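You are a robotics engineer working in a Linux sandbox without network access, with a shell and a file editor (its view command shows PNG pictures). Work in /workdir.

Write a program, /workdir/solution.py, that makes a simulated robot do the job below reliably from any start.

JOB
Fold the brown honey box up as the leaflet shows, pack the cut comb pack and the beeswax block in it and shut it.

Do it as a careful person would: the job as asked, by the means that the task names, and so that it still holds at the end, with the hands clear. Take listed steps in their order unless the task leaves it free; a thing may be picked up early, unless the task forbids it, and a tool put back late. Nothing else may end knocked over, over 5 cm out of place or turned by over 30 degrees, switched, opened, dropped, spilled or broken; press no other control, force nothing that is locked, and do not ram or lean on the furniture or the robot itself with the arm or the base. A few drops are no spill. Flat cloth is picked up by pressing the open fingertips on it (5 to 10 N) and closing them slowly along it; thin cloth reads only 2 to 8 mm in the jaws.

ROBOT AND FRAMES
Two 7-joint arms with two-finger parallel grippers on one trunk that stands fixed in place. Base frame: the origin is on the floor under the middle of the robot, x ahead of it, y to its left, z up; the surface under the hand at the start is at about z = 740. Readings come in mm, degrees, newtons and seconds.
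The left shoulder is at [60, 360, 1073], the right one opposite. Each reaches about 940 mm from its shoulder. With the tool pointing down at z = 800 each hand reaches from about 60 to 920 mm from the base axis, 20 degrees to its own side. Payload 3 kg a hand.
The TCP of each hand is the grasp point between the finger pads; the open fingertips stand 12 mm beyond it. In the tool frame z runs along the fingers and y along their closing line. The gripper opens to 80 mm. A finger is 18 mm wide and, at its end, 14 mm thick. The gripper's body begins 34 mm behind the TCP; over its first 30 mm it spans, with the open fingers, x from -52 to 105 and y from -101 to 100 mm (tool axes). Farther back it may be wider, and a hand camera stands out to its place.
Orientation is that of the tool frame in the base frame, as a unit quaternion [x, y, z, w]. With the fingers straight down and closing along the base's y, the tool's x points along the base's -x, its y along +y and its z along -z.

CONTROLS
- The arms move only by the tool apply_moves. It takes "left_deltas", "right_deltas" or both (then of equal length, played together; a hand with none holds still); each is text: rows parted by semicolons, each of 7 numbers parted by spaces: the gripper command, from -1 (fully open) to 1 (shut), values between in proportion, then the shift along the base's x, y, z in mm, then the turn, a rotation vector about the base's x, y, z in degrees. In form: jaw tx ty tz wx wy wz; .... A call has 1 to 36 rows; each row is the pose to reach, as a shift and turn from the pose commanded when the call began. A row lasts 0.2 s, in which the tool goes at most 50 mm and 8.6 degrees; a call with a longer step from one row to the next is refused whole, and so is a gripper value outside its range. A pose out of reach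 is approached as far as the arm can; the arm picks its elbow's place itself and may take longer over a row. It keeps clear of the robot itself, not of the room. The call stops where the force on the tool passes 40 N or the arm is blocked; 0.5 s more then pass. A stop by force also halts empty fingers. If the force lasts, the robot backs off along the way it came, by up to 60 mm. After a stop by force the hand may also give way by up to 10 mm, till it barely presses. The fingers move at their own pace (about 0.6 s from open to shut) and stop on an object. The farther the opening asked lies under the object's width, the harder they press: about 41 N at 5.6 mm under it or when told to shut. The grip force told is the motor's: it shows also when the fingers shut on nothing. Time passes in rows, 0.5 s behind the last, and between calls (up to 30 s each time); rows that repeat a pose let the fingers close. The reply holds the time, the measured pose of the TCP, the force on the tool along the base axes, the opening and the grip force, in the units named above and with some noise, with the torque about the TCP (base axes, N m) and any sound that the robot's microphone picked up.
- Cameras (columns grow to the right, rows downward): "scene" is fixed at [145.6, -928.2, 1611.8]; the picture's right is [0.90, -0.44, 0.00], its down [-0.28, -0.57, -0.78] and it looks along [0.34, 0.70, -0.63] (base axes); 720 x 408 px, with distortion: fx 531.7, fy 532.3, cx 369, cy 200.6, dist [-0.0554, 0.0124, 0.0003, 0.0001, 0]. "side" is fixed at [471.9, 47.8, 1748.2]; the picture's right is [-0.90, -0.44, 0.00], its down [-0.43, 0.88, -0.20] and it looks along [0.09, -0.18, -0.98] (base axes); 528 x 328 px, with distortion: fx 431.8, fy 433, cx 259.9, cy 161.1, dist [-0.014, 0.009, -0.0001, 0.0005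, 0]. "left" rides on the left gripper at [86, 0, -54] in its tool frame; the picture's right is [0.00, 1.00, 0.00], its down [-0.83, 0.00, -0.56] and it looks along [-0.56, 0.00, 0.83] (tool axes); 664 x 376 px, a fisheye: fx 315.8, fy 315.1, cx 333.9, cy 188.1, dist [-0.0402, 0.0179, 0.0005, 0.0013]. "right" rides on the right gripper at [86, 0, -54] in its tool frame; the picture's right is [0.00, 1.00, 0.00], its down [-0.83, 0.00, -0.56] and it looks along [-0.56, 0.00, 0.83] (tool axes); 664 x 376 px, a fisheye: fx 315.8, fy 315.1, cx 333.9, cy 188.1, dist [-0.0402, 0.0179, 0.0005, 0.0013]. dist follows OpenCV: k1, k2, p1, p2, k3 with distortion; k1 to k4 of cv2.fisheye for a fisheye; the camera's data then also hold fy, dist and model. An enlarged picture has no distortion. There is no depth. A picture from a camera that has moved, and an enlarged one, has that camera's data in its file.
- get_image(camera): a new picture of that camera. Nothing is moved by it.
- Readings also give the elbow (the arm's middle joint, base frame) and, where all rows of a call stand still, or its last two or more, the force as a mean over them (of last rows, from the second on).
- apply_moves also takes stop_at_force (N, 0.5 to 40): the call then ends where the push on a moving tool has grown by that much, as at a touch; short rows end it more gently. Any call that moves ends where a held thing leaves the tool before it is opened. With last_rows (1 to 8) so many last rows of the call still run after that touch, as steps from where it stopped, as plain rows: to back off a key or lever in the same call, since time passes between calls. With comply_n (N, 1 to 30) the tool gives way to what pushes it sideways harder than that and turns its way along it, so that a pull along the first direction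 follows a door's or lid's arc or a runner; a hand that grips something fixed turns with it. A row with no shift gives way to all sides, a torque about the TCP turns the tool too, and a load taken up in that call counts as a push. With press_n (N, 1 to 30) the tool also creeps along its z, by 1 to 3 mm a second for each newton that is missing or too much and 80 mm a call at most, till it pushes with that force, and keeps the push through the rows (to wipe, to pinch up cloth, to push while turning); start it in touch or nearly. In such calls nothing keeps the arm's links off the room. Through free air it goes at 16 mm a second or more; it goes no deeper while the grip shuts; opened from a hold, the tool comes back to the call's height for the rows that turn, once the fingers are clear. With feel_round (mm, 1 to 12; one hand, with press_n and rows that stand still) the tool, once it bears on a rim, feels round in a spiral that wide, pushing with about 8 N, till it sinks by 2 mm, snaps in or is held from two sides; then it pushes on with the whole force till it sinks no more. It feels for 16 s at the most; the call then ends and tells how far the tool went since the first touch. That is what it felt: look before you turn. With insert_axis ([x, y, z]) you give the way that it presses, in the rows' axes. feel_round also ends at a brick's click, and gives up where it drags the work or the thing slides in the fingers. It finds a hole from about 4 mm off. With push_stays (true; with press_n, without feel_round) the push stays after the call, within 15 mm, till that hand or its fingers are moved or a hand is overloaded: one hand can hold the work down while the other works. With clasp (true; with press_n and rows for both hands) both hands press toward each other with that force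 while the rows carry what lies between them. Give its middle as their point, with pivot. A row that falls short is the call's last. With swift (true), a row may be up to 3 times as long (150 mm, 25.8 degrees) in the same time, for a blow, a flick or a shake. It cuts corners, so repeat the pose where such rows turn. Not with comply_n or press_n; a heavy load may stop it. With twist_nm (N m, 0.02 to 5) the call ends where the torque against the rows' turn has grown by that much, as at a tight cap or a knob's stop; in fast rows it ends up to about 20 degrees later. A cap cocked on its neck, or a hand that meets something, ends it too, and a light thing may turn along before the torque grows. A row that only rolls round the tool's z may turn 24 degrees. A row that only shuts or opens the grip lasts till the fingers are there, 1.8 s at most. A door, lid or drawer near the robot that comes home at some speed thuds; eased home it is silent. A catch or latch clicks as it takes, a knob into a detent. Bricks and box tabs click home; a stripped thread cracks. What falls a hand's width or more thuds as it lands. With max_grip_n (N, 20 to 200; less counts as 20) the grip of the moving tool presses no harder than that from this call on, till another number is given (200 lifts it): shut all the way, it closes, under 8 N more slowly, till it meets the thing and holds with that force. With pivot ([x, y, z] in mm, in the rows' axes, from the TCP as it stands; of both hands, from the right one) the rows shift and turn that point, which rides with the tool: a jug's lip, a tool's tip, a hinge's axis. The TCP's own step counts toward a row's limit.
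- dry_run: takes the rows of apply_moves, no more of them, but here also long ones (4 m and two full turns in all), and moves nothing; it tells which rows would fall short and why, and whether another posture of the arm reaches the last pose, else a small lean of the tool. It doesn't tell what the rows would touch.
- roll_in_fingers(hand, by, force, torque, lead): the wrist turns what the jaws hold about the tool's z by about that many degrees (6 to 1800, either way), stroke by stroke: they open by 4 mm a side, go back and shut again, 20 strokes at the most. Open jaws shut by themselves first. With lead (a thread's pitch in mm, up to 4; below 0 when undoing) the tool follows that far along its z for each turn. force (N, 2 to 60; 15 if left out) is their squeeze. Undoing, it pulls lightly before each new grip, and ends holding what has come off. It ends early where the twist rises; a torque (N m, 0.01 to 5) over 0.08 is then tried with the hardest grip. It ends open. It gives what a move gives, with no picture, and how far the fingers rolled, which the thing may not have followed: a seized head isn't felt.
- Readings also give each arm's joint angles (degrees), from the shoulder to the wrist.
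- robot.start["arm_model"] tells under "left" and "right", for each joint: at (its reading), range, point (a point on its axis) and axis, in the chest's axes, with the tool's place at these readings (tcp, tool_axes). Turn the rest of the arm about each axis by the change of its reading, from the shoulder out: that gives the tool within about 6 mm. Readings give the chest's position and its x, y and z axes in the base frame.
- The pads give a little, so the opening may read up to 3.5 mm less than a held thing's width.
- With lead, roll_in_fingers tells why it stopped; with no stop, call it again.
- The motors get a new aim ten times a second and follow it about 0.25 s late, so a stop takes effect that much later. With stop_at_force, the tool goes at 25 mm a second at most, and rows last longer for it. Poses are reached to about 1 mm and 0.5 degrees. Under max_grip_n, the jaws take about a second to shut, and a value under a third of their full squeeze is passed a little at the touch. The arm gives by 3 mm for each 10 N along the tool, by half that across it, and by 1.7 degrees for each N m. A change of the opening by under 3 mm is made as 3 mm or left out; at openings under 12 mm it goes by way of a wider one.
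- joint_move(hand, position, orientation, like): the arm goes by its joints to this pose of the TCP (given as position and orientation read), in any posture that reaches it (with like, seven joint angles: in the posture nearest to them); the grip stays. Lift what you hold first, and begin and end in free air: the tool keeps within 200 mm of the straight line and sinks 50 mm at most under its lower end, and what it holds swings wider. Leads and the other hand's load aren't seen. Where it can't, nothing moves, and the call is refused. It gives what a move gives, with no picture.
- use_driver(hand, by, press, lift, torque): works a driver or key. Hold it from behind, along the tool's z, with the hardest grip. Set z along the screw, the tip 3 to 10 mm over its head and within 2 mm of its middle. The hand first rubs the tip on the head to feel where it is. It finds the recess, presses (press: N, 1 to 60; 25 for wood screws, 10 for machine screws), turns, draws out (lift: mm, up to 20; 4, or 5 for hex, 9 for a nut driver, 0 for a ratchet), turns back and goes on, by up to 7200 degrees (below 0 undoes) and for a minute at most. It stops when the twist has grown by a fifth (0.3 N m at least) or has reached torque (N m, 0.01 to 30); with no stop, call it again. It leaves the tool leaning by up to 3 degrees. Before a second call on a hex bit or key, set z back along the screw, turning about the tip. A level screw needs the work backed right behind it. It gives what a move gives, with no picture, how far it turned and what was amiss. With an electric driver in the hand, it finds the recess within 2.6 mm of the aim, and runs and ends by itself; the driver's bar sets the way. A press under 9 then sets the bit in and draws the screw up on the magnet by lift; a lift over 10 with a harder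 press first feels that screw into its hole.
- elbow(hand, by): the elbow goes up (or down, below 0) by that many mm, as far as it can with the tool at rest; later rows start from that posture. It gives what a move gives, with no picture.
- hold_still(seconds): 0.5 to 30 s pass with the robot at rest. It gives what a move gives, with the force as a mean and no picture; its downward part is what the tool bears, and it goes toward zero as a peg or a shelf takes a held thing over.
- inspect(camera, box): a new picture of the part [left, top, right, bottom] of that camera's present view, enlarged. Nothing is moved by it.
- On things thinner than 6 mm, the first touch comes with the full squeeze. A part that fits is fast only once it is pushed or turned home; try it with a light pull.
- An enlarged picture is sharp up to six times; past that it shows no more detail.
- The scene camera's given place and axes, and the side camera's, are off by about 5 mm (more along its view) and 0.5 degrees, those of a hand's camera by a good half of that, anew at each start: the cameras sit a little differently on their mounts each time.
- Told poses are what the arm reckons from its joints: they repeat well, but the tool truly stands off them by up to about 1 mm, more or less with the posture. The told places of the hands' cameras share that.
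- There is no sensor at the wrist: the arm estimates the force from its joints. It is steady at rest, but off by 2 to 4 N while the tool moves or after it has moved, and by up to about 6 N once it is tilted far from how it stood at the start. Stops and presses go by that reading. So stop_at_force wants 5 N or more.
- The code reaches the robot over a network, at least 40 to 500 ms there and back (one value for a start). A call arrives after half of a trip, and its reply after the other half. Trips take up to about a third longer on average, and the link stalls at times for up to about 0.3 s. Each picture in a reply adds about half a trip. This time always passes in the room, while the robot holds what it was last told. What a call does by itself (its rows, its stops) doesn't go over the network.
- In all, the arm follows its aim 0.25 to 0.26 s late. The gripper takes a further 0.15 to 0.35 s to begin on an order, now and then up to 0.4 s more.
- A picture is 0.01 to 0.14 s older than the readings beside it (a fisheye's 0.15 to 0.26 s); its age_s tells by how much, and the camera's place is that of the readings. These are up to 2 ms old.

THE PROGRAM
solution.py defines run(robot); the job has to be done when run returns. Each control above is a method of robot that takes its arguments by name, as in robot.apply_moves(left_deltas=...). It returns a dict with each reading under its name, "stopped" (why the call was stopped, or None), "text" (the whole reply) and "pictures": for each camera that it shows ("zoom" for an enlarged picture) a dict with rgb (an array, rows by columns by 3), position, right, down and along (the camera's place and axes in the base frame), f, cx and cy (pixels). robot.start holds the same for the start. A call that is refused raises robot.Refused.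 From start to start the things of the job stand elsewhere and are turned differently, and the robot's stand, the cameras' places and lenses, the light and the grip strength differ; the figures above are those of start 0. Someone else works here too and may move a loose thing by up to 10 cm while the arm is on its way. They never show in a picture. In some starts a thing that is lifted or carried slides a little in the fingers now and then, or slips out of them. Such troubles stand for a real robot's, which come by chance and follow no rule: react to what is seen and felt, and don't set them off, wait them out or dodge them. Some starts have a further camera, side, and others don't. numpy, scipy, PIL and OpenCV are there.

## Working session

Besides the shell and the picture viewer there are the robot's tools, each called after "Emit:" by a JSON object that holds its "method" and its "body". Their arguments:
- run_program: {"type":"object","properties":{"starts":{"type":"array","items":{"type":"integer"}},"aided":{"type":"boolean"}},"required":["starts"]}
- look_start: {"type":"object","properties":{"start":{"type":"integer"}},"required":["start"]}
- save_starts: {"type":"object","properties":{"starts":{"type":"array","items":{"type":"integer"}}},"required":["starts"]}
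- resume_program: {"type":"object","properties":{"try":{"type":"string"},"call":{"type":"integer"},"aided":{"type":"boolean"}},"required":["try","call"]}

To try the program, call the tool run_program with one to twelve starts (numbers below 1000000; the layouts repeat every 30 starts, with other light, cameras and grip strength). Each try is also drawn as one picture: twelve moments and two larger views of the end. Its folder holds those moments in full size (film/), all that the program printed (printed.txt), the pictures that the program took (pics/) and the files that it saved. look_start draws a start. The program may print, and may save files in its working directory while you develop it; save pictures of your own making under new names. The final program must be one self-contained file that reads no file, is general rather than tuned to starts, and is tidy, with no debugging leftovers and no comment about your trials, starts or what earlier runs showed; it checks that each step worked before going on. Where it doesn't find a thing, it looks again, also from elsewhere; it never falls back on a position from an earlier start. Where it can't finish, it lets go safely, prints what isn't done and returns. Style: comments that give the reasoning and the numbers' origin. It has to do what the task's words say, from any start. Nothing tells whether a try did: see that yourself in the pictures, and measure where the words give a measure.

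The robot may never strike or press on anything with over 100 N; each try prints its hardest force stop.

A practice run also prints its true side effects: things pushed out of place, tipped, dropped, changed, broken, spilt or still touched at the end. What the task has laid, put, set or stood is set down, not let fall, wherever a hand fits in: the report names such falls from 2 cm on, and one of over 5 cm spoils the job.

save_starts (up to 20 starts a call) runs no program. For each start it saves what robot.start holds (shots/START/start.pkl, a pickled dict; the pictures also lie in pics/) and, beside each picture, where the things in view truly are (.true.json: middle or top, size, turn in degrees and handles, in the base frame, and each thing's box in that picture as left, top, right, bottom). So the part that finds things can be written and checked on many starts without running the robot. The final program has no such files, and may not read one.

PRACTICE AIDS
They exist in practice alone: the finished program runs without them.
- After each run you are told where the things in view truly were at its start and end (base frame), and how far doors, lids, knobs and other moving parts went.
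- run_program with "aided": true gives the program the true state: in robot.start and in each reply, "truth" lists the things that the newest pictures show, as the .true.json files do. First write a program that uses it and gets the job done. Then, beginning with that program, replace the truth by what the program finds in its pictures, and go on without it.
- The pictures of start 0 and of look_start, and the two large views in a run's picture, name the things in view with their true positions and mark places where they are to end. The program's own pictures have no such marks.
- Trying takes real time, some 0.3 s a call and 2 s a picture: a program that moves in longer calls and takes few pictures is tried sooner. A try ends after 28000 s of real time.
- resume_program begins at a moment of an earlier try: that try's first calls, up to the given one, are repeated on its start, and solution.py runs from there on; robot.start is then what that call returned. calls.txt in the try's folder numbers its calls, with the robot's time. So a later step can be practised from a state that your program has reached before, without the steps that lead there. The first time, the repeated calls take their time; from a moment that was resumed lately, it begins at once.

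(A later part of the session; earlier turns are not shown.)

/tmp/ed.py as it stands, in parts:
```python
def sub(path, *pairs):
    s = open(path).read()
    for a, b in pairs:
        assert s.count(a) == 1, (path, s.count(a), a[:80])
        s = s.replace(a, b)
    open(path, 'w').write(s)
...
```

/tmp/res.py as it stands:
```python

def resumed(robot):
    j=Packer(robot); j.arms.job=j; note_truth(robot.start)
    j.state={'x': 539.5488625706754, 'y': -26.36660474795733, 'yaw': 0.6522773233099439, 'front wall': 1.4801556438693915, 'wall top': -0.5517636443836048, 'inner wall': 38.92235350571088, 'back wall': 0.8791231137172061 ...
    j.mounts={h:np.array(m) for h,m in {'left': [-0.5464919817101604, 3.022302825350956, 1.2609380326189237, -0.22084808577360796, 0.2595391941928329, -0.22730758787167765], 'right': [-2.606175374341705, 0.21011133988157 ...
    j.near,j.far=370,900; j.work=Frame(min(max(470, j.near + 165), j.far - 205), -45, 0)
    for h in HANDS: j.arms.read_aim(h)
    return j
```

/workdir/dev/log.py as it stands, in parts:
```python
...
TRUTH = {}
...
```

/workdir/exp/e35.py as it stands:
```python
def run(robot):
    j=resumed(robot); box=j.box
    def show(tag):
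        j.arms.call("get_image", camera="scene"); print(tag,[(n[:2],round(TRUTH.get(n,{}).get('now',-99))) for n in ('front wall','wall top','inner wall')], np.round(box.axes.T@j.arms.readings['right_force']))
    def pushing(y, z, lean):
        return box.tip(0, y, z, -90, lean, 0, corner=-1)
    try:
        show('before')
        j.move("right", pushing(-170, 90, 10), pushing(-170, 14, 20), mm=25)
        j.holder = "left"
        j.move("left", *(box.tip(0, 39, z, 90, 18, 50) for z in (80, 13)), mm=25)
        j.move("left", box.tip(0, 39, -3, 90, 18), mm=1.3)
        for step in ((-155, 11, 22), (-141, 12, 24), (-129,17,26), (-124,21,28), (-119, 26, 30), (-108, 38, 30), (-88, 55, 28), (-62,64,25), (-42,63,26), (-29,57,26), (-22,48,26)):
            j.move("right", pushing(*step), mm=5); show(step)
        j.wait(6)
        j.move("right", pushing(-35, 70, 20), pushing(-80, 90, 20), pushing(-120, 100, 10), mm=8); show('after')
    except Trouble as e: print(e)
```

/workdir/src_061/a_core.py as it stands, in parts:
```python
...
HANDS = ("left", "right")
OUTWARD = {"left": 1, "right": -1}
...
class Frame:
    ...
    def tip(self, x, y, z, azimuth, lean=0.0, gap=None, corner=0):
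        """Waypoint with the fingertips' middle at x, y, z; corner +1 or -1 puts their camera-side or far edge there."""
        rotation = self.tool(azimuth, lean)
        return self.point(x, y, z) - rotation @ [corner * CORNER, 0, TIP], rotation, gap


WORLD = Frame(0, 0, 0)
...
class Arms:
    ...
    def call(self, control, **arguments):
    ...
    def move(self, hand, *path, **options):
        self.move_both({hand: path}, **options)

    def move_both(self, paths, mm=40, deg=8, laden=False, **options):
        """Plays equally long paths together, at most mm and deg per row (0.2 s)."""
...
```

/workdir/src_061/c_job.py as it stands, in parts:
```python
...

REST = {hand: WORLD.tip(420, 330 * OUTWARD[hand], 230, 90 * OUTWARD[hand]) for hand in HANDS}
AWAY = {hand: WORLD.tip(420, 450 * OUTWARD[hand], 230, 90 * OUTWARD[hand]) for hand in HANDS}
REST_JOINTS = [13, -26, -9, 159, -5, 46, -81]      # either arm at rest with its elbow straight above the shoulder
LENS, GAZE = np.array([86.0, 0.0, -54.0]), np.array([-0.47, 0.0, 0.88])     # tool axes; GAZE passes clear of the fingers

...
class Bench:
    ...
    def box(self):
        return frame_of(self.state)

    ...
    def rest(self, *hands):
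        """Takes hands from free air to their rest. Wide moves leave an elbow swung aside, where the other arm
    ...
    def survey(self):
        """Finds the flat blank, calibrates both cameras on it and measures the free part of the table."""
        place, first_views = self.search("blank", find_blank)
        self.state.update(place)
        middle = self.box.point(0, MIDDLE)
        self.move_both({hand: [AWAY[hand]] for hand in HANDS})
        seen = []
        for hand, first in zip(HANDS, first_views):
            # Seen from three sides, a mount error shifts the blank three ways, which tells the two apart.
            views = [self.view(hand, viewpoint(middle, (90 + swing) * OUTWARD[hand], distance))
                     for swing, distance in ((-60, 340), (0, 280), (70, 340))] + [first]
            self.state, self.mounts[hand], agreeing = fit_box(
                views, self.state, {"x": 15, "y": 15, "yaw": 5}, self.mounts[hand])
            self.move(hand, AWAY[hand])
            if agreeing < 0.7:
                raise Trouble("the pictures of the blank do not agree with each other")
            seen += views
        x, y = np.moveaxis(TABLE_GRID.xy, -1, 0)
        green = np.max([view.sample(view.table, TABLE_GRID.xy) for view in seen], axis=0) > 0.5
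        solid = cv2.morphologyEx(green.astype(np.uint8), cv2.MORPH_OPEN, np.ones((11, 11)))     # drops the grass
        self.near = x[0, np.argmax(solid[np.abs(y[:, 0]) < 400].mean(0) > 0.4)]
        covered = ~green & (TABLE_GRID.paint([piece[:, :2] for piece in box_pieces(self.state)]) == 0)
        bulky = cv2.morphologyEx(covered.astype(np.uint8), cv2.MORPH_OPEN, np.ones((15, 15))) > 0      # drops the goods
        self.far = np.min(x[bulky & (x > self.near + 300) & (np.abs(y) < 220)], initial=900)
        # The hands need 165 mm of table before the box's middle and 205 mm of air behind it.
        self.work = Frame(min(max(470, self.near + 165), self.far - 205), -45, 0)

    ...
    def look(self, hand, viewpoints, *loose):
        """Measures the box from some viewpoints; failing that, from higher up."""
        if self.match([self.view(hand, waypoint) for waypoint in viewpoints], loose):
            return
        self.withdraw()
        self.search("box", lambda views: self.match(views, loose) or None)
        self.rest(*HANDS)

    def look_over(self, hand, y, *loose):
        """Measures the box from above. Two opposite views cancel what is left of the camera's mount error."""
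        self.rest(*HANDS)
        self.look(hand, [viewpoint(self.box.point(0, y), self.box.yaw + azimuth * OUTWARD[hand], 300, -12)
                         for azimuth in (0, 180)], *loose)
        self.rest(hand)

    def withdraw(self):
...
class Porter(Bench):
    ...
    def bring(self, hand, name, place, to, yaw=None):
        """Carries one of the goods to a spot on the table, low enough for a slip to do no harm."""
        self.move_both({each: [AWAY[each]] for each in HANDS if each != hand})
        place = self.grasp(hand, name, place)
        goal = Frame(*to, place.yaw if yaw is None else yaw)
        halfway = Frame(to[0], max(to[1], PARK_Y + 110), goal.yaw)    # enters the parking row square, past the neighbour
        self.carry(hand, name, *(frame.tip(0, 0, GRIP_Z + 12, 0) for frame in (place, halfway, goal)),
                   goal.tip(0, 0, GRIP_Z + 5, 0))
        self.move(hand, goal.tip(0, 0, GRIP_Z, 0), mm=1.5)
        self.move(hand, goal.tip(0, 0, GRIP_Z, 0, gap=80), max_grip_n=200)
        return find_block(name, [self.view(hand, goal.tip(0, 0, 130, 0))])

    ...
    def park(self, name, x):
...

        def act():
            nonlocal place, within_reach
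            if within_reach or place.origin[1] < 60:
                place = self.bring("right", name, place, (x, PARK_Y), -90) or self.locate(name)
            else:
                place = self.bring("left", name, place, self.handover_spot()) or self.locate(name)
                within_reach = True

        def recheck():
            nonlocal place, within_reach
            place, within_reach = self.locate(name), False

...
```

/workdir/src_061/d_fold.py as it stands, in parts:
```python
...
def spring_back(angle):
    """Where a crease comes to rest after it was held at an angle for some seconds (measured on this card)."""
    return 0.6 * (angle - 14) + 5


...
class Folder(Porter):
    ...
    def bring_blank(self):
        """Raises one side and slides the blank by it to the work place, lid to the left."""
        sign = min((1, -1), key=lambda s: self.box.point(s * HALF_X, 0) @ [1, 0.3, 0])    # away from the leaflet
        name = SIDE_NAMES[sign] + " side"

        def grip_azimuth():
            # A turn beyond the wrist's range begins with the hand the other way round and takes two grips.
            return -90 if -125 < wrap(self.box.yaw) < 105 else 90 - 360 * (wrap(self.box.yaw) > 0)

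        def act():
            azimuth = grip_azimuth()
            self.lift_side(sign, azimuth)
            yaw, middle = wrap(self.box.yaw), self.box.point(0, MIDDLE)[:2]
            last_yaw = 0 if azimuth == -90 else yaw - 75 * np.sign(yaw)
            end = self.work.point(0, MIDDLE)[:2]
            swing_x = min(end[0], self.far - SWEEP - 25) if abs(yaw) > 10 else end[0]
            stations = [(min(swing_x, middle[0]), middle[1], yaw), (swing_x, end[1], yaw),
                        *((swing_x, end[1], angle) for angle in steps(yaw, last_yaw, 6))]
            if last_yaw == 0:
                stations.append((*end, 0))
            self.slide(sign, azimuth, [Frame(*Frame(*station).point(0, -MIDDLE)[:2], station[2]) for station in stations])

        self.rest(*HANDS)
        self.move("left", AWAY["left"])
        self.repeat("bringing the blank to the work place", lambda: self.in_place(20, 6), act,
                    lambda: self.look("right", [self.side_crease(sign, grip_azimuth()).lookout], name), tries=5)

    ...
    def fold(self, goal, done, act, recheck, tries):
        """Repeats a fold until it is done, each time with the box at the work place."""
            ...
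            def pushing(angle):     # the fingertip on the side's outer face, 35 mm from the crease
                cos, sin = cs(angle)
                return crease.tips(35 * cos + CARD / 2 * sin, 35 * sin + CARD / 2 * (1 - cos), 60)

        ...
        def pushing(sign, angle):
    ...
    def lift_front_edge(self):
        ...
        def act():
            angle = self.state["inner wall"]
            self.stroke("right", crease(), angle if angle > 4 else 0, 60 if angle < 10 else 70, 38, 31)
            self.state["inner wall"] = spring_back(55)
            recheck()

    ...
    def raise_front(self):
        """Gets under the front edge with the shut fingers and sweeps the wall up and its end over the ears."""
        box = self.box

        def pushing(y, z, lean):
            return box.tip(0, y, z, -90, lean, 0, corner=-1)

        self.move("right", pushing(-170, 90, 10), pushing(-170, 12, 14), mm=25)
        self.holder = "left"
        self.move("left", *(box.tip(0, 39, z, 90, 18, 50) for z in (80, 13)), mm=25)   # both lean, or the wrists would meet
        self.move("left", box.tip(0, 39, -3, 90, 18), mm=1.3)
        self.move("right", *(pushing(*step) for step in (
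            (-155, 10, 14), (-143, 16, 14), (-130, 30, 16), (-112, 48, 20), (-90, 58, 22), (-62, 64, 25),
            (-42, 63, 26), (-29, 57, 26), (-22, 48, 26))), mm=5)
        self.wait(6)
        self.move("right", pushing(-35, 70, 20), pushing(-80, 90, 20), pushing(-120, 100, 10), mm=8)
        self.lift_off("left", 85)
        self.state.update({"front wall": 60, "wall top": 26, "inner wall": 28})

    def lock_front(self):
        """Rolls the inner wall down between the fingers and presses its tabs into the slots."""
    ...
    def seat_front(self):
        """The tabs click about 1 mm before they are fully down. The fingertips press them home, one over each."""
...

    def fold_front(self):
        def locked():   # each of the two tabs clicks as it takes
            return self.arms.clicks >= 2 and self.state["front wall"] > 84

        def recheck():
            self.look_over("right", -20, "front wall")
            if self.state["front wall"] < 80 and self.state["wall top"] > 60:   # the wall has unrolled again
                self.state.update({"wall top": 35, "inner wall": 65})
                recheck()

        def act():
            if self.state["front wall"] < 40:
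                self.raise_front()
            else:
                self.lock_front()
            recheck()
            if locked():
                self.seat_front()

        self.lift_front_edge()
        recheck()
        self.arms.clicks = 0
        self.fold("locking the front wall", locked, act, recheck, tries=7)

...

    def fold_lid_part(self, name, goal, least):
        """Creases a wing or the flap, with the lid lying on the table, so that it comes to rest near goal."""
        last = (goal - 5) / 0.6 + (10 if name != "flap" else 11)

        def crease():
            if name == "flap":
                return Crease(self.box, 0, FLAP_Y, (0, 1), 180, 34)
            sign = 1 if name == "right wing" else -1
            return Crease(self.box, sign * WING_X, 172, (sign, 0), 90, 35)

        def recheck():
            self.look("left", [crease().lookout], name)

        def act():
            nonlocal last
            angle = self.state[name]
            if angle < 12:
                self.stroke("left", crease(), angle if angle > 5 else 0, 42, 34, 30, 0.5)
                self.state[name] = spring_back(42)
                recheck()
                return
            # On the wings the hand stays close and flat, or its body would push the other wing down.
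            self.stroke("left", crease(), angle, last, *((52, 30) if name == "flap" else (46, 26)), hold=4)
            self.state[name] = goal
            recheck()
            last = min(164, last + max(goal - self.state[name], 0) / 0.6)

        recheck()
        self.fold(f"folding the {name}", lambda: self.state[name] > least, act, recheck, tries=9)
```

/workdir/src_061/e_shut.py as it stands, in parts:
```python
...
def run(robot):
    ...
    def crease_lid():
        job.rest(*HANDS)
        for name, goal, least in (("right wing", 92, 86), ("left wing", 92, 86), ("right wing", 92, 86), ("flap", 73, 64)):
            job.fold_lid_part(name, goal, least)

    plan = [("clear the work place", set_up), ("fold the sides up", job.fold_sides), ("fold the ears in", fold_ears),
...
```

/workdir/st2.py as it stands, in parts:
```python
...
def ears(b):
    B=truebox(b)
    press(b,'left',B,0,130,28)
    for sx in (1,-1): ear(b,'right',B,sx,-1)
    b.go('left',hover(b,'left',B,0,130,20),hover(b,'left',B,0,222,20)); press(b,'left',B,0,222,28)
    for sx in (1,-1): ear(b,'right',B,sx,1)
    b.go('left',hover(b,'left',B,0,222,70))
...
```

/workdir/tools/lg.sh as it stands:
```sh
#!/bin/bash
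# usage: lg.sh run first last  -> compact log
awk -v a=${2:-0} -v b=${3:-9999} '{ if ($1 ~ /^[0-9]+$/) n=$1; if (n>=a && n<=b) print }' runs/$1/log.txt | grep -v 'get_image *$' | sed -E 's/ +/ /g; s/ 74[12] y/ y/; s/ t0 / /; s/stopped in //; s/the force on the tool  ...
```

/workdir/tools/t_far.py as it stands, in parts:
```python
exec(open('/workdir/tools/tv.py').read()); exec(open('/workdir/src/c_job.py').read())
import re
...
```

```bash
cd /workdir; cat > /tmp/ed1.py <<'EOF'
exec(open('tools/ed.py').read())
sub('src/c_job.py',
('''REST = {hand: WORLD.tip(420, 330 * OUTWARD[hand], 230, 90 * OUTWARD[hand]) for hand in HANDS}
AWAY = {hand: WORLD.tip(420, 450 * OUTWARD[hand], 230, 90 * OUTWARD[hand]) for hand in HANDS}
REST_JOINTS = [13, -26, -9, 159, -5, 46, -81]      # either arm at rest with its elbow straight above the shoulder
''','''REST = {hand: WORLD.tip(420, 450 * OUTWARD[hand], 230, 90 * OUTWARD[hand]) for hand in HANDS}     # out of the other's way
REST_JOINTS = [-6, -24, -9, 158, -5, 46, -100]      # either arm at rest with its elbow above the shoulder
'''),
('''        self.move_both({hand: [AWAY[hand]] for hand in HANDS})
        seen''','''        self.rest(*HANDS)
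        seen'''),
('''            self.move(hand, AWAY[hand])
''','''            self.rest(hand)
'''),
('''        self.move_both({each: [AWAY[each]] for each in HANDS if each != hand})
''','''        self.rest(*set(HANDS) - {hand})
'''))
sub('src/d_fold.py',
('''        self.move("left", AWAY["left"])
''',''),
('''angle if angle > 4 else 0, 60 if angle < 10 else 70, 38, 31)''','''angle if angle > 4 else 0, 60, 38, 31)'''),
('''        """Gets under the front edge with the shut fingers and sweeps the wall up and its end over the ears."""
''','''        """Gets under the front edge with the shut fingers and sweeps the wall up and its end over the ears.

        The fingers go in low, close to the double crease; pushed near its edge, the inner wall would give instead."""
'''),
('''pushing(-170, 90, 10), pushing(-170, 12, 14), mm=25)''','''pushing(-170, 90, 10), pushing(-170, 14, 20), mm=25)'''),
('''            (-155, 10, 14), (-143, 16, 14), (-130, 30, 16), (-112, 48, 20), (-90, 58, 22), (-62, 64, 25),
''','''            (-155, 11, 22), (-141, 12, 24), (-129, 17, 26), (-119, 26, 30), (-108, 38, 30), (-88, 55, 28), (-62, 64, 25),
'''),
('''    def fold_front(self):
        def locked():''','''    def fold_front(self):
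        seated = False

        def locked():'''),
('''        def act():
            if self.state["front wall"] < 40:
                self.raise_front()
            else:
                self.lock_front()
            recheck()
            if locked():
                self.seat_front()
''','''        def act():
            nonlocal seated
            if locked():
                self.seat_front()
                seated = True
            elif self.state["front wall"] < 40:
                self.raise_front()
            else:
                self.lock_front()
            recheck()
'''),
('''self.fold("locking the front wall", locked, act, recheck, tries=7)''','''self.fold("locking the front wall", lambda: seated and locked(), act, recheck, tries=9)'''),
('''    def fold_lid_part(self, name, goal, least):
        """Creases a wing or the flap, with the lid lying on the table, so that it comes to rest near goal."""
        last = (goal - 5) / 0.6 + (10 if name != "flap" else 11)
''','''    def fold_lid_part(self, name):
        """Creases a wing or the flap, with the lid lying on the table.

        A wing must come to rest about square to enter the box. The flap must rest well short of square, at about
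        73 degrees, so that it bears on the front wall and holds the lid down."""
        least, last, most = (57, 124, 124) if name == "flap" else (86, 155, 164)
'''),
('''            self.state[name] = goal
            recheck()
            last = min(164, last + max(goal - self.state[name], 0) / 0.6)
''','''            self.state[name] = spring_back(last + 4)
            last = most
            recheck()
'''))
sub('src/e_shut.py',
('''            self.move("left", AWAY["left"])
''',''),
('''        for name, goal, least in (("right wing", 92, 86), ("left wing", 92, 86), ("right wing", 92, 86), ("flap", 73, 64)):
            job.fold_lid_part(name, goal, least)
''','''        for name in ("right wing", "left wing", "right wing", "flap"):      # folding one wing may press the other back
            job.fold_lid_part(name)
'''))
EOF
python3 /tmp/ed1.py; grep -n AWAY src/*.py dev/*.py; ./mkd; python3 dev/smoke.py 5 | tail -5; grep -n "raise_front:10\|raise_front:1" runs/061_start5[1278]/log.txt | cut -c1-220 | head -40
```

```text
raising the back wall: the fingers have slipped off the front wall
raising the back wall: the fingers have slipped off the front wall
raising the back wall: the fingers have slipped off the front wall
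Stopped: no success with raising the back wall. Not done: raise the back wall, pack the goods, shut the lid.
time 1056.799999999999 calls 569
runs/061_start51/log.txt:273:247  618.4 raise_front:1059 box 450 -41 742 y-2.0 t0 R(0.8 -179.1 10.3)(0.8 -179.1 10.3) g0.0 f19.4 F(-1 -0 1) 
runs/061_start51/log.txt:274:248  622.9 raise_front:1061 box 450 -41 742 y-1.5 t0 L(-25.0 38.1 13.5)(25.0 37.8 13.3) g50.0 f0.0 F(-0 -2 -1) lbe=82 
runs/061_start51/log.txt:275:249  626.4 raise_front:1062 box 450 -41 741 y-1.8 t0 L(-24.8 39.1 5.5)(25.2 39.2 5.7) g50.0 f0.1 F(-4 2 20) rs=81 ls=82 rbe=79 lbe=79 
runs/061_start51/log.txt:276:250  636.3 raise_front:1063 box 451 -41 741 y-1.5 t0 LF20 R(-0.5 -36.4 52.7)(-0.5 -36.4 52.7) g0.0 f19.3 F(-2 -11 19) rfe=143 lfe=148 iw=34 wt=53 fw=96 
runs/061_start51/log.txt:277:251  637.4 raise_front:1063 box 451 -41 741 y-1.5 t0 LF19 R(-0.6 -35.6 52.0)(-0.6 -35.6 52.0) g0.0 f19.4 F(-5 -15 26) lfe=149 iw=25 wt=60 
runs/061_start51/log.txt:278:252  644.3 raise_front:1066 box 451 -41 741 y-1.5 t0 LF19 RF24 hold_still rfe=145 rs=82 iw=22 wt=62 
runs/061_start51/log.txt:279:253  648.8 raise_front:1067 box 451 -41 741 y-1.8 t0 LF20 R(-1.1 -129.3 99.1)(-1.1 -129.3 99.1) g0.0 f19.1 F(-2 1 -0) rfe=86 lfe=88 iw=26 wt=34 fw=55 
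runs/061_start52/log.txt:340:305  635.0 raise_front:1059 box 490 -41 742 y0.0 t0 R(1.9 -177.1 9.7)(1.9 -177.1 9.7) g0.0 f22.6 F(-0 -0 1) 
runs/061_start52/log.txt:341:306  639.3 raise_front:1061 box 490 -41 742 y0.4 t0 L(-24.5 40.1 13.6)(25.6 40.1 13.6) g50.1 f0.1 F(-2 2 1) rbe=80 lbe=80 
runs/061_start52/log.txt:342:307  642.5 raise_front:1062 box 490 -41 741 y0.0 t0 L(-22.7 40.0 5.9)(27.1 40.6 6.5) g49.8 f0.2 F(-4 5 20) rbe=77 lbe=78 ls=82 
runs/061_start52/log.txt:343:308  651.8 raise_front:1063 box 491 -40 741 y0.4 t0 LF19 R(0.6 -36.2 53.2)(0.6 -36.2 53.2) g0.0 f23.0 F(-3 -13 18) rbe=78 lbe=79 bw=1 rs=79 lfe=150 rfe=133 fw=96 wt=49 iw=34 
runs/061_start52/log.txt:344:309  652.9 raise_front:1063 box 491 -40 741 y0.4 t0 LF20 R(0.6 -35.2 52.7)(0.6 -35.2 52.7) g0.0 f22.8 F(-6 -16 24) ls=81 rs=80 lfe=148 rfe=134 wt=55 iw=26 
runs/061_start52/log.txt:345:310  659.5 raise_front:1066 box 491 -40 741 y0.4 t0 LF20 RF24 hold_still rbe=79 lfe=146 rfe=136 wt=58 iw=24 
runs/061_start52/log.txt:346:311  663.5 raise_front:1067 box 491 -40 741 y0.4 t0 LF19 R(-0.2 -129.0 98.4)(-0.2 -129.0 98.4) g0.0 f23.2 F(0 -0 -1) lbe=80 ls=82 rs=79 lfe=86 rfe=84 fw=55 wt=31 iw=27 
runs/061_start57/log.txt:285:257  562.6 raise_front:1059 box 472 -40 742 y0.0 t0 R(1.4 -177.7 10.1)(1.4 -177.7 10.1) g0.0 f20.8 F(-1 0 -0) 
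runs/061_start57/log.txt:286:258  566.8 raise_front:1061 box 472 -40 742 y0.0 t0 L(-25.2 39.2 13.0)(25.2 39.4 13.0) g50.4 f0.0 F(1 -1 -0) lbe=81 rbe=80 
runs/061_start57/log.txt:287:259  570.1 raise_front:1062 box 472 -40 741 y0.0 t0 L(-22.6 39.8 5.8)(27.8 40.2 6.4) g50.4 f0.1 F(-0 2 20) rs=78 lbe=79 ls=81 rbe=77 
runs/061_start57/log.txt:288:260  579.6 raise_front:1063 box 472 -40 741 y0.0 t0 LF19 R(1.4 -36.6 52.9)(1.4 -36.6 52.9) g0.0 f21.4 F(-4 -12 17) rfe=135 rs=80 iw=33 wt=50 fw=96 bw=1 ls=82 lfe=151 
runs/061_start57/log.txt:289:261  580.5 raise_front:1063 box 472 -40 741 y0.0 t0 LF19 R(1.7 -35.9 52.3)(1.7 -35.9 52.3) g0.0 f20.9 F(-6 -18 23) rfe=136 iw=23 wt=58 lfe=150 
runs/061_start57/log.txt:290:262  587.1 raise_front:1066 box 473 -39 741 y0.4 t0 LF19 RF22 hold_still rfe=138 iw=22 wt=59 ls=81 
runs/061_start57/log.txt:291:263  591.1 raise_front:1067 box 473 -39 741 y0.4 t0 LF20 R(-0.6 -129.4 98.6)(-0.6 -129.4 98.6) g0.0 f21.0 F(0 1 0) rfe=83 iw=27 wt=33 fw=55 ls=82 lfe=89 
runs/061_start58/log.txt:287:260  548.1 raise_front:1059 box 512 -42 742 y-1.0 t0 R(0.8 -178.9 9.8)(0.8 -178.9 9.8) g0.0 f21.1 F(-2 2 2) 
runs/061_start58/log.txt:288:261  553.0 raise_front:1061 box 512 -42 742 y-1.1 t0 L(-24.6 38.8 13.5)(25.1 39.0 13.5) g49.7 f0.1 F(1 1 -2) 
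runs/061_start58/log.txt:289:262  556.2 raise_front:1062 box 513 -42 741 y-1.1 t0 L(-23.3 39.6 5.6)(26.4 40.1 6.4) g49.7 f0.4 F(-1 2 18) rs=77 rbe=77 lbe=78 ls=82 
runs/061_start58/log.txt:290:263  565.4 raise_front:1063 box 513 -42 741 y-1.1 t0 LF17 R(0.7 -36.7 53.8)(0.7 -36.7 53.8) g0.0 f21.0 F(-6 -9 21) rs=79 rfe=129 fw=96 wt=50 iw=31 bw=1 lfe=150 
runs/061_start58/log.txt:291:264  566.3 raise_front:1063 box 513 -42 741 y-1.1 t0 LF17 R(0.7 -35.6 53.3)(0.7 -35.6 53.3) g0.0 f21.6 F(-7 -14 28) rfe=130 wt=55 iw=25 
runs/061_start58/log.txt:292:265  572.8 raise_front:1066 box 513 -41 741 y-1.1 t0 LF18 RF26 hold_still rs=80 rfe=133 rbe=78 lbe=79 wt=58 ls=81 iw=23 lfe=144 
runs/061_start58/log.txt:293:266  576.8 raise_front:1067 box 513 -41 741 y-1.4 t0 LF17 R(0.6 -129.9 99.2)(0.6 -129.9 99.2) g0.0 f21.1 F(-1 4 1) rs=79 rfe=82 fw=55 wt=31 ls=82 iw=25 lfe=87 
```

```bash
cd /workdir; diff -r src_061 src; tools/lg.sh 063_start59 18 30 230
```

```text
diff -r src_061/c_job.py src/c_job.py
5,7c5,6
< REST = {hand: WORLD.tip(420, 330 * OUTWARD[hand], 230, 90 * OUTWARD[hand]) for hand in HANDS}
< AWAY = {hand: WORLD.tip(420, 450 * OUTWARD[hand], 230, 90 * OUTWARD[hand]) for hand in HANDS}
< REST_JOINTS = [13, -26, -9, 159, -5, 46, -81]      # either arm at rest with its elbow straight above the shoulder
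---
> REST = {hand: WORLD.tip(420, 450 * OUTWARD[hand], 230, 90 * OUTWARD[hand]) for hand in HANDS}     # out of the other's way
> REST_JOINTS = [-6, -24, -9, 158, -5, 46, -100]      # either arm at rest with its elbow above the shoulder
76c75
<         self.move_both({hand: [AWAY[hand]] for hand in HANDS})
---
>         self.rest(*HANDS)
84c83
<             self.move(hand, AWAY[hand])
---
>             self.rest(hand)
236c235
<         self.move_both({each: [AWAY[each]] for each in HANDS if each != hand})
---
>         self.rest(*set(HANDS) - {hand})
diff -r src_061/d_fold.py src/d_fold.py
171d170
<         self.move("left", AWAY["left"])
290c289
<             self.stroke("right", crease(), angle if angle > 4 else 0, 60 if angle < 10 else 70, 38, 31)
---
>             self.stroke("right", crease(), angle if angle > 4 else 0, 60, 38, 31)
298c297,299
<         """Gets under the front edge with the shut fingers and sweeps the wall up and its end over the ears."""
---
>         """Gets under the front edge with the shut fingers and sweeps the wall up and its end over the ears.
> 
>         The fingers go in low, close to the double crease; pushed near its edge, the inner wall would give instead."""
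304c305
<         self.move("right", pushing(-170, 90, 10), pushing(-170, 12, 14), mm=25)
---
>         self.move("right", pushing(-170, 90, 10), pushing(-170, 14, 20), mm=25)
309c310
<             (-155, 10, 14), (-143, 16, 14), (-130, 30, 16), (-112, 48, 20), (-90, 58, 22), (-62, 64, 25),
---
>             (-155, 11, 22), (-141, 12, 24), (-129, 17, 26), (-119, 26, 30), (-108, 38, 30), (-88, 55, 28), (-62, 64, 25),
369a371,372
>         seated = False
> 
380c383,387
<             if self.state["front wall"] < 40:
---
>             nonlocal seated
>             if locked():
>                 self.seat_front()
>                 seated = True
>             elif self.state["front wall"] < 40:
385,386d391
<             if locked():
<                 self.seat_front()
391c396
<         self.fold("locking the front wall", locked, act, recheck, tries=7)
---
>         self.fold("locking the front wall", lambda: seated and locked(), act, recheck, tries=9)
395,397c400,405
<     def fold_lid_part(self, name, goal, least):
<         """Creases a wing or the flap, with the lid lying on the table, so that it comes to rest near goal."""
<         last = (goal - 5) / 0.6 + (10 if name != "flap" else 11)
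---
>     def fold_lid_part(self, name):
>         """Creases a wing or the flap, with the lid lying on the table.
> 
>         A wing must come to rest about square to enter the box. The flap must rest well short of square, at about
>         73 degrees, so that it bears on the front wall and holds the lid down."""
>         least, last, most = (57, 124, 124) if name == "flap" else (86, 155, 164)
418c426,427
<             self.state[name] = goal
---
>             self.state[name] = spring_back(last + 4)
>             last = most
420d428
<             last = min(164, last + max(goal - self.state[name], 0) / 0.6)
diff -r src_061/e_shut.py src/e_shut.py
205d204
<             self.move("left", AWAY["left"])
238,239c237,238
<         for name, goal, least in (("right wing", 92, 86), ("left wing", 92, 86), ("right wing", 92, 86), ("flap", 73, 64)):
<             job.fold_lid_part(name, goal, least)
---
>         for name in ("right wing", "left wing", "right wing", "flap"):      # folding one wing may press the other back
>             job.fold_lid_part(name)
 19 644.0 run:1524 box 539 -28 y0.4 LF21 R(0.9 -68.7 60.5)(0.9 -68.7 60.5) g0.0 f17.5 F(-2 -4 -1) lfe=88 wt=5 fw=82 rfe=88 lbe=78 bw=1 rs=82 rbe=71 
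 21 645.6 run:1524 box 539 -28 y0.4 LF21 R(0.2 -49.4 59.3)(0.2 -49.4 59.3) g0.0 f17.8 F(-1 -6 1) iw=49 lfe=92 wt=10 fw=91 rfe=92 rbe=70 
 23 647.9 run:1524 box 539 -28 y0.4 LF21 R(1.3 -36.6 56.0)(1.3 -36.6 56.0) g0.0 f16.9 F(-3 -7 7) iw=57 lfe=131 wt=27 fw=94 rfe=130 
 24 647.9 show:1514 box 539 -28 y0.4 LF21 RF7 get_image rbe=71 
 25 649.7 run:1524 box 539 -28 y0.5 LF20 R(1.7 -32.4 52.7)(1.7 -32.4 52.7) g0.0 f16.9 F(-4 -12 23) iw=49 lfe=125 wt=43 rfe=125 ls=83 rs=83 rbe=70 
 26 649.7 show:1514 box 540 -28 y0.7 LF20 RF23 get_image iw=48 lfe=126 wt=44 
 27 656.7 run:1525 box 540 -27 y0.7 LF20 RF21 hold_still iw=43 wt=49 fw=93 rfe=126 
 28 660.8 run:1526 box 540 -27 y0.7 LF21 R(-1.1 -127.5 98.5)(-1.1 -127.5 98.5) g0.0 f17.4 F(0 2 -0) iw=35 lfe=84 wt=26 fw=53 rfe=83 
```

```bash
cd /workdir; cat > exp/e36.py <<'EOF'
def run(robot):
    j=resumed(robot)
    try:
        j.rest(*HANDS)
        j.fold_front()
        j.arms.call("get_image", camera="scene")
        print([(n,round(TRUTH.get(n,{}).get('now',-99))) for n in ('front wall','wall top','inner wall','left side','right side','left back ear','right back ear')])
    except Trouble as e: print(e)
EOF
./mkd /tmp/res.py exp/e36.py
```

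```text
(no output)
```

Emit:
{"method": "resume_program", "body": {"try": "061_start59", "call": 282, "aided": true}}

```text
start 59: the program ran to its end; ended at 808 s after 84 calls; force stops 0; side effects: none; picture: runs/064_start59/film.png
truly, at the start (base frame, mm): brown honey box middle [600.0, -17.0, 741.0], turned -74.0 degrees; cut comb pack middle [606.0, 234.0, 750.0], turned -32.0 degrees; brown honey box inside top [602.0, -17.0, 743.0], turned -74.0 degrees; beeswax block middle [471.0, -196.0, 748.0], turned 176.0 degrees; brown honey box right front ear middle [544.0, -135.0, 741.0], turned to -0.0 degrees (shut 90.0, open 0.0); brown honey box inner wall middle [472.0, -53.0, 741.0], turned to 0.0 degrees (shut 90.0, open 0.0); brown honey box wall top middle [496.0, -47.0, 741.0], turned to -0.0 degrees (shut 90.0, open 0.0); brown honey box front wall middle [520.0, -40.0, 741.0], turned to -0.0 degrees (shut 90.0, open 0.0); brown honey box right side middle [627.0, -112.0, 741.0], turned to 0.0 degrees (shut 90.0, open 0.0); brown honey box left side middle [574.0, 77.0, 741.0], turned to 0.0 degrees (shut 90.0, open 0.0); brown honey box left front ear middle [492.0, 54.0, 741.0], turned to -0.0 degrees (shut 90.0, open 0.0); brown honey box right back ear middle [706.0, -89.0, 741.0], turned to 0.0 degrees (shut 90.0, open 0.0); brown honey box left back ear middle [653.0, 99.0, 741.0], turned to 0.0 degrees (shut 90.0, open 0.0); brown honey box back wall middle [680.0, 5.0, 741.0], turned to -0.0 degrees (shut 90.0, open 0.0); brown honey box left lid wing middle [734.0, 111.0, 741.0], turned to 0.0 degrees (shut 90.0, open 0.0)
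truly, at the end (base frame, mm): brown honey box middle [542.0, -27.0, 742.0], turned 1.0 degrees; cut comb pack middle [470.0, -401.0, 750.0], turned -89.0 degrees; brown honey box inside top [542.0, -25.0, 743.0], turned 1.0 degrees; beeswax block middle [600.0, -402.0, 748.0], turned -90.0 degrees; brown honey box lid flap middle [538.0, 208.0, 742.0], turned to 0.1 degrees (shut 90.0, open 0.0); brown honey box left lid wing middle [451.0, 136.0, 742.0], turned to 0.2 degrees (shut 90.0, open 0.0); brown honey box lid middle [539.0, 134.0, 742.0], turned to 0.0 degrees (shut 90.0, open 0.0); brown honey box left front ear middle [493.0, -86.0, 763.0], turned to 89.5 degrees (shut 90.0, open 0.0); brown honey box wall top middle [542.0, -85.0, 785.0], turned to 85.9 degrees (shut 90.0, open 0.0); brown honey box front wall middle [542.0, -89.0, 763.0], turned to 89.3 degrees (shut 90.0, open 0.0); brown honey box right lid wing middle [627.0, 138.0, 742.0], turned to 1.2 degrees (shut 90.0, open 0.0); brown honey box inner wall middle [542.0, -82.0, 764.0], turned to 93.1 degrees (shut 90.0, open 0.0)
truly, parts that move: brown honey box right front ear turns from 90 (shut) to 0 (open) degrees: -0 at the start, -0 to 137.9 on the way, 89.5 at the end; brown honey box inner wall turns from 90 (shut) to 0 (open) degrees: 0 at the start, 0 to 121.7 on the way, 93.1 at the end; brown honey box wall top turns from 90 (shut) to 0 (open) degrees: -0 at the start, -0 to 87.4 on the way, 85.9 at the end; brown honey box front wall turns from 90 (shut) to 0 (open) degrees: -0 at the start, -0 to 95.6 on the way, 89.3 at the end; brown honey box right side turns from 90 (shut) to 0 (open) degrees: 0 at the start, 0 to 89.1 on the way, 89.1 at the end; brown honey box left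 side turns from 90 (shut) to 0 (open) degrees: 0 at the start, 0 to 89.1 on the way, 89.1 at the end; brown honey box left front ear turns from 90 (shut) to 0 (open) degrees: -0 at the start, -0 to 143.9 on the way, 89.5 at the end; brown honey box right back ear turns from 90 (shut) to 0 (open) degrees: 0 at the start, 0 to 80.7 on the way, 75.6 at the end
[('front wall', 89), ('wall top', 86), ('inner wall', 93), ('left side', 89), ('right side', 89), ('left back ear', 78), ('right back ear', 76)]
```

```bash
cd /workdir; cat src/[a-e]_*.py > solution.py; python3 -m py_compile solution.py && wc -l solution.py; grep -n "truth\|open(\|pickle" solution.py; cp -r src src_065
```

```text
1439 solution.py
```

Emit:
{"method": "run_program", "body": {"starts": [60,61,62,63,64,65,66,67,68,69,70,71], "aided": false}}

```text
start 60: the program ran to its end; ended at 1370 s after 620 calls; force stops 1, the hardest at 40 N; side effects: none; picture: runs/065_start60/film.png
truly, at the start (base frame, mm): brown honey box middle [515.0, -39.0, 741.0], turned -77.0 degrees; cut comb pack middle [624.0, 174.0, 750.0], turned 3.0 degrees; brown honey box inside top [516.0, -38.0, 743.0], turned -77.0 degrees; beeswax block middle [462.0, -265.0, 748.0], turned 157.0 degrees; brown honey box left back ear middle [574.0, 75.0, 741.0], turned to 0.0 degrees (shut 90.0, open 0.0); brown honey box left lid wing middle [655.0, 83.0, 741.0], turned to 0.0 degrees (shut 90.0, open 0.0); brown honey box left side middle [493.0, 57.0, 741.0], turned to 0.0 degrees (shut 90.0, open 0.0); brown honey box right front ear middle [453.0, -153.0, 741.0], turned to -0.0 degrees (shut 90.0, open 0.0); brown honey box right side middle [536.0, -135.0, 741.0], turned to 0.0 degrees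 (shut 90.0, open 0.0); brown honey box lid middle [672.0, -3.0, 741.0], turned to -0.0 degrees (shut 90.0, open 0.0); brown honey box back wall middle [596.0, -20.0, 741.0], turned to -0.0 degrees (shut 90.0, open 0.0); brown honey box left front ear middle [410.0, 38.0, 741.0], turned to -0.0 degrees (shut 90.0, open 0.0); brown honey box right back ear middle [617.0, -116.0, 741.0], turned to 0.0 degrees (shut 90.0, open 0.0); brown honey box lid flap middle [743.0, 13.0, 741.0], turned to 0.0 degrees (shut 90.0, open 0.0); brown honey box front wall middle [433.0, -57.0, 741.0], turned to -0.0 degrees (shut 90.0, open 0.0); brown honey box wall top middle [409.0, -63.0, 741.0], turned to -0.0 degrees (shut 90.0, open 0.0)
truly, at the end (base frame, mm): brown honey box middle [543.0, -65.0, 741.0], turned 0.0 degrees; cut comb pack middle [506.0, -63.0, 753.0], turned -90.0 degrees; brown honey box inside top [543.0, -63.0, 743.0], turned 0.0 degrees; beeswax block middle [565.0, -62.0, 751.0], turned -90.0 degrees; brown honey box left front ear middle [494.0, -124.0, 763.0], turned to 89.5 degrees (shut 90.0, open 0.0); brown honey box wall top middle [544.0, -123.0, 785.0], turned to 88.8 degrees (shut 90.0, open 0.0); brown honey box front wall middle [544.0, -127.0, 763.0], turned to 89.3 degrees (shut 90.0, open 0.0); brown honey box inner wall middle [544.0, -120.0, 763.0], turned to 90.3 degrees (shut 90.0, open 0.0); brown honey box lid flap middle [544.0, -115.0, 761.0], turned to 83.4 degrees (shut 90.0, open 0.0); brown honey box right front ear middle [593.0, -123.0, 763.0], turned to 89.5 degrees (shut 90.0, open 0.0); brown honey box left side middle [467.0, -65.0, 763.0], turned to 89.8 degrees (shut 90.0, open 0.0)
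truly, parts that move: brown honey box left back ear turns from 90 (shut) to 0 (open) degrees: 0 at the start, -28.6 to 143.9 on the way, 89.3 at the end; brown honey box left lid wing turns from 90 (shut) to 0 (open) degrees: 0 at the start, 0 to 160.3 on the way, 91.6 at the end; brown honey box left side turns from 90 (shut) to 0 (open) degrees: 0 at the start, 0 to 148.7 on the way, 89.8 at the end; brown honey box right front ear turns from 90 (shut) to 0 (open) degrees: -0 at the start, -23 to 142.4 on the way, 89.5 at the end; brown honey box right side turns from 90 (shut) to 0 (open) degrees: 0 at the start, 0 to 146.6 on the way, 89.8 at the end; brown honey box lid turns from 90 (shut) to 0 (open) degrees: -0 at the start, -0.1 to 96 on the way, 96 at the end; brown honey box back wall turns from 90 (shut) to 0 (open) degrees: -0 at the start, -0.1 to 87.5 on the way, 87.3 at the end; brown honey box left front ear turns from 90 (shut) to 0 (open) degrees: -0 at the start, -28 to 147.9 on the way, 89.5 at the end
folding the right wing: stopped in row 11 (left hand): the force on the tool passed its limit at 40 N (the readings are from after the stop); the commanded pose is now the measured one
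The box is folded, packed and shut.

start 61: the program ran to its end; ended at 1247 s after 574 calls; force stops 1, the hardest at 40 N; side effects: none; picture: runs/065_start61/film.png
truly, at the start (base frame, mm): brown honey box middle [507.0, 98.0, 741.0], turned -113.0 degrees; cut comb pack middle [499.0, 313.0, 750.0], turned -132.0 degrees; brown honey box inside top [508.0, 98.0, 743.0], turned -113.0 degrees; beeswax block middle [479.0, -99.0, 748.0], turned -107.0 degrees; brown honey box right back ear middle [544.0, -24.0, 741.0], turned to 0.0 degrees (shut 90.0, open 0.0); brown honey box right lid wing middle [622.0, -47.0, 741.0], turned to 0.0 degrees (shut 90.0, open 0.0); brown honey box right side middle [468.0, 8.0, 741.0], turned to 0.0 degrees (shut 90.0, open 0.0); brown honey box left front ear middle [468.0, 222.0, 741.0], turned to -0.0 degrees (shut 90.0, open 0.0); brown honey box left side middle [546.0, 188.0, 741.0], turned to 0.0 degrees (shut 90.0, open 0.0); brown honey box back wall middle [583.0, 65.0, 741.0], turned to -0.0 degrees (shut 90.0, open 0.0); brown honey box lid middle [655.0, 34.0, 741.0], turned to -0.0 degrees (shut 90.0, open 0.0); brown honey box right front ear middle [390.0, 43.0, 741.0], turned to -0.0 degrees (shut 90.0, open 0.0); brown honey box left back ear middle [622.0, 155.0, 741.0], turned to 0.0 degrees (shut 90.0, open 0.0); brown honey box lid flap middle [722.0, 5.0, 741.0], turned to 0.0 degrees (shut 90.0, open 0.0); brown honey box front wall middle [430.0, 132.0, 741.0], turned to -0.0 degrees (shut 90.0, open 0.0); brown honey box wall top middle [408.0, 141.0, 741.0], turned to -0.0 degrees (shut 90.0, open 0.0)
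truly, at the end (base frame, mm): brown honey box middle [476.0, -50.0, 741.0], turned 0.0 degrees; cut comb pack middle [437.0, -46.0, 753.0], turned -89.0 degrees; brown honey box inside top [476.0, -48.0, 743.0], turned 0.0 degrees; beeswax block middle [495.0, -45.0, 751.0], turned -90.0 degrees; brown honey box wall top middle [476.0, -108.0, 785.0], turned to 88.2 degrees (shut 90.0, open 0.0); brown honey box left front ear middle [426.0, -108.0, 763.0], turned to 89.5 degrees (shut 90.0, open 0.0); brown honey box front wall middle [476.0, -112.0, 763.0], turned to 89.3 degrees (shut 90.0, open 0.0); brown honey box inner wall middle [476.0, -105.0, 764.0], turned to 90.8 degrees (shut 90.0, open 0.0); brown honey box lid flap middle [476.0, -100.0, 768.0], turned to 86.6 degrees (shut 90.0, open 0.0); brown honey box right front ear middle [525.0, -108.0, 763.0], turned to 89.5 degrees (shut 90.0, open 0.0)
truly, parts that move: brown honey box right back ear turns from 90 (shut) to 0 (open) degrees: 0 at the start, -28.3 to 141.8 on the way, 89.3 at the end; brown honey box right lid wing turns from 90 (shut) to 0 (open) degrees: 0 at the start, 0 to 158.6 on the way, 90.3 at the end; brown honey box right side turns from 90 (shut) to 0 (open) degrees: 0 at the start, 0 to 148.6 on the way, 89.4 at the end; brown honey box left front ear turns from 90 (shut) to 0 (open) degrees: -0 at the start, -27.8 to 149.3 on the way, 89.5 at the end; brown honey box left side turns from 90 (shut) to 0 (open) degrees: 0 at the start, 0 to 148.4 on the way, 89.4 at the end; brown honey box back wall turns from 90 (shut) to 0 (open) degrees: -0 at the start, -0.2 to 90.6 on the way, 87 at the end; brown honey box lid turns from 90 (shut) to 0 (open) degrees: -0 at the start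, -0.1 to 92.8 on the way, 92.8 at the end; brown honey box right front ear turns from 90 (shut) to 0 (open) degrees: -0 at the start, -27.9 to 141 on the way, 89.5 at the end
lifting the left side: stopped in row 5 (right hand): the force on the tool passed its limit at 40 N (the readings are from after the stop); the commanded pose is now the measured one
The box is folded, packed and shut.

start 62: the program ran to its end; ended at 1279 s after 575 calls; force stops 2, the hardest at 40 N; side effects: none; picture: runs/065_start62/film.png
truly, at the start (base frame, mm): brown honey box middle [577.0, -33.0, 741.0], turned -58.0 degrees; cut comb pack middle [516.0, 313.0, 750.0], turned -32.0 degrees; brown honey box inside top [579.0, -32.0, 743.0], turned -58.0 degrees; beeswax block middle [757.0, -169.0, 748.0], turned -11.0 degrees; brown honey box right front ear middle [556.0, -161.0, 741.0], turned to -0.0 degrees (shut 90.0, open 0.0); brown honey box right side middle [629.0, -116.0, 741.0], turned to 0.0 degrees (shut 90.0, open 0.0); brown honey box front wall middle [507.0, -77.0, 741.0], turned to -0.0 degrees (shut 90.0, open 0.0); brown honey box wall top middle [485.0, -90.0, 741.0], turned to -0.0 degrees (shut 90.0, open 0.0); brown honey box inner wall middle [465.0, -103.0, 741.0], turned to 0.0 degrees (shut 90.0, open 0.0); brown honey box right back ear middle [699.0, -73.0, 741.0], turned to 0.0 degrees (shut 90.0, open 0.0); brown honey box left back ear middle [596.0, 94.0, 741.0], turned to 0.0 degrees (shut 90.0, open 0.0); brown honey box left side middle [526.0, 50.0, 741.0], turned to 0.0 degrees (shut 90.0, open 0.0); brown honey box left lid wing middle [670.0, 128.0, 741.0], turned to 0.0 degrees (shut 90.0, open 0.0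); brown honey box back wall middle [648.0, 11.0, 741.0], turned to -0.0 degrees (shut 90.0, open 0.0); brown honey box left front ear middle [453.0, 5.0, 741.0], turned to -0.0 degrees (shut 90.0, open 0.0); brown honey box right lid wing middle [763.0, -21.0, 741.0], turned to 0.0 degrees (shut 90.0, open 0.0)
truly, at the end (base frame, mm): brown honey box middle [539.0, -49.0, 741.0], turned 0.0 degrees; cut comb pack middle [501.0, -48.0, 753.0], turned -90.0 degrees; brown honey box inside top [539.0, -48.0, 743.0], turned 0.0 degrees; beeswax block middle [559.0, -46.0, 751.0], turned 90.0 degrees; brown honey box left front ear middle [489.0, -108.0, 763.0], turned to 89.5 degrees (shut 90.0, open 0.0); brown honey box wall top middle [539.0, -108.0, 785.0], turned to 85.4 degrees (shut 90.0, open 0.0); brown honey box front wall middle [539.0, -111.0, 763.0], turned to 89.3 degrees (shut 90.0, open 0.0); brown honey box inner wall middle [539.0, -104.0, 764.0], turned to 93.6 degrees (shut 90.0, open 0.0); brown honey box lid flap middle [539.0, -100.0, 761.0], turned to 84.2 degrees (shut 90.0, open 0.0); brown honey box right front ear middle [588.0, -108.0, 763.0], turned to 89.5 degrees (shut 90.0, open 0.0)
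truly, parts that move: brown honey box right front ear turns from 90 (shut) to 0 (open) degrees: -0 at the start, -27.5 to 143.2 on the way, 89.5 at the end; brown honey box right side turns from 90 (shut) to 0 (open) degrees: 0 at the start, 0 to 148.3 on the way, 89.7 at the end; brown honey box front wall turns from 90 (shut) to 0 (open) degrees: -0 at the start, -0.1 to 94.4 on the way, 89.3 at the end; brown honey box wall top turns from 90 (shut) to 0 (open) degrees: -0 at the start, -0.5 to 87.2 on the way, 85.4 at the end; brown honey box inner wall turns from 90 (shut) to 0 (open) degrees: 0 at the start, -0.2 to 121.6 on the way, 93.6 at the end; brown honey box right back ear turns from 90 (shut) to 0 (open) degrees: 0 at the start, -27.8 to 141.7 on the way, 89.4 at the end; brown honey box left back ear turns from 90 (shut) to 0 (open) degrees: 0 at the start, -28.2 to 144.3 on the way, 89.4 at the end; brown honey box left side turns from 90 (shut) to 0 (open) degrees: 0 at the start, 0 to 148.5 on the way, 89.7 at the end
locking the front wall: stopped in row 2 (left hand): the force on the tool passed its limit at 40 N (the readings are from after the stop); the commanded pose is now the measured one
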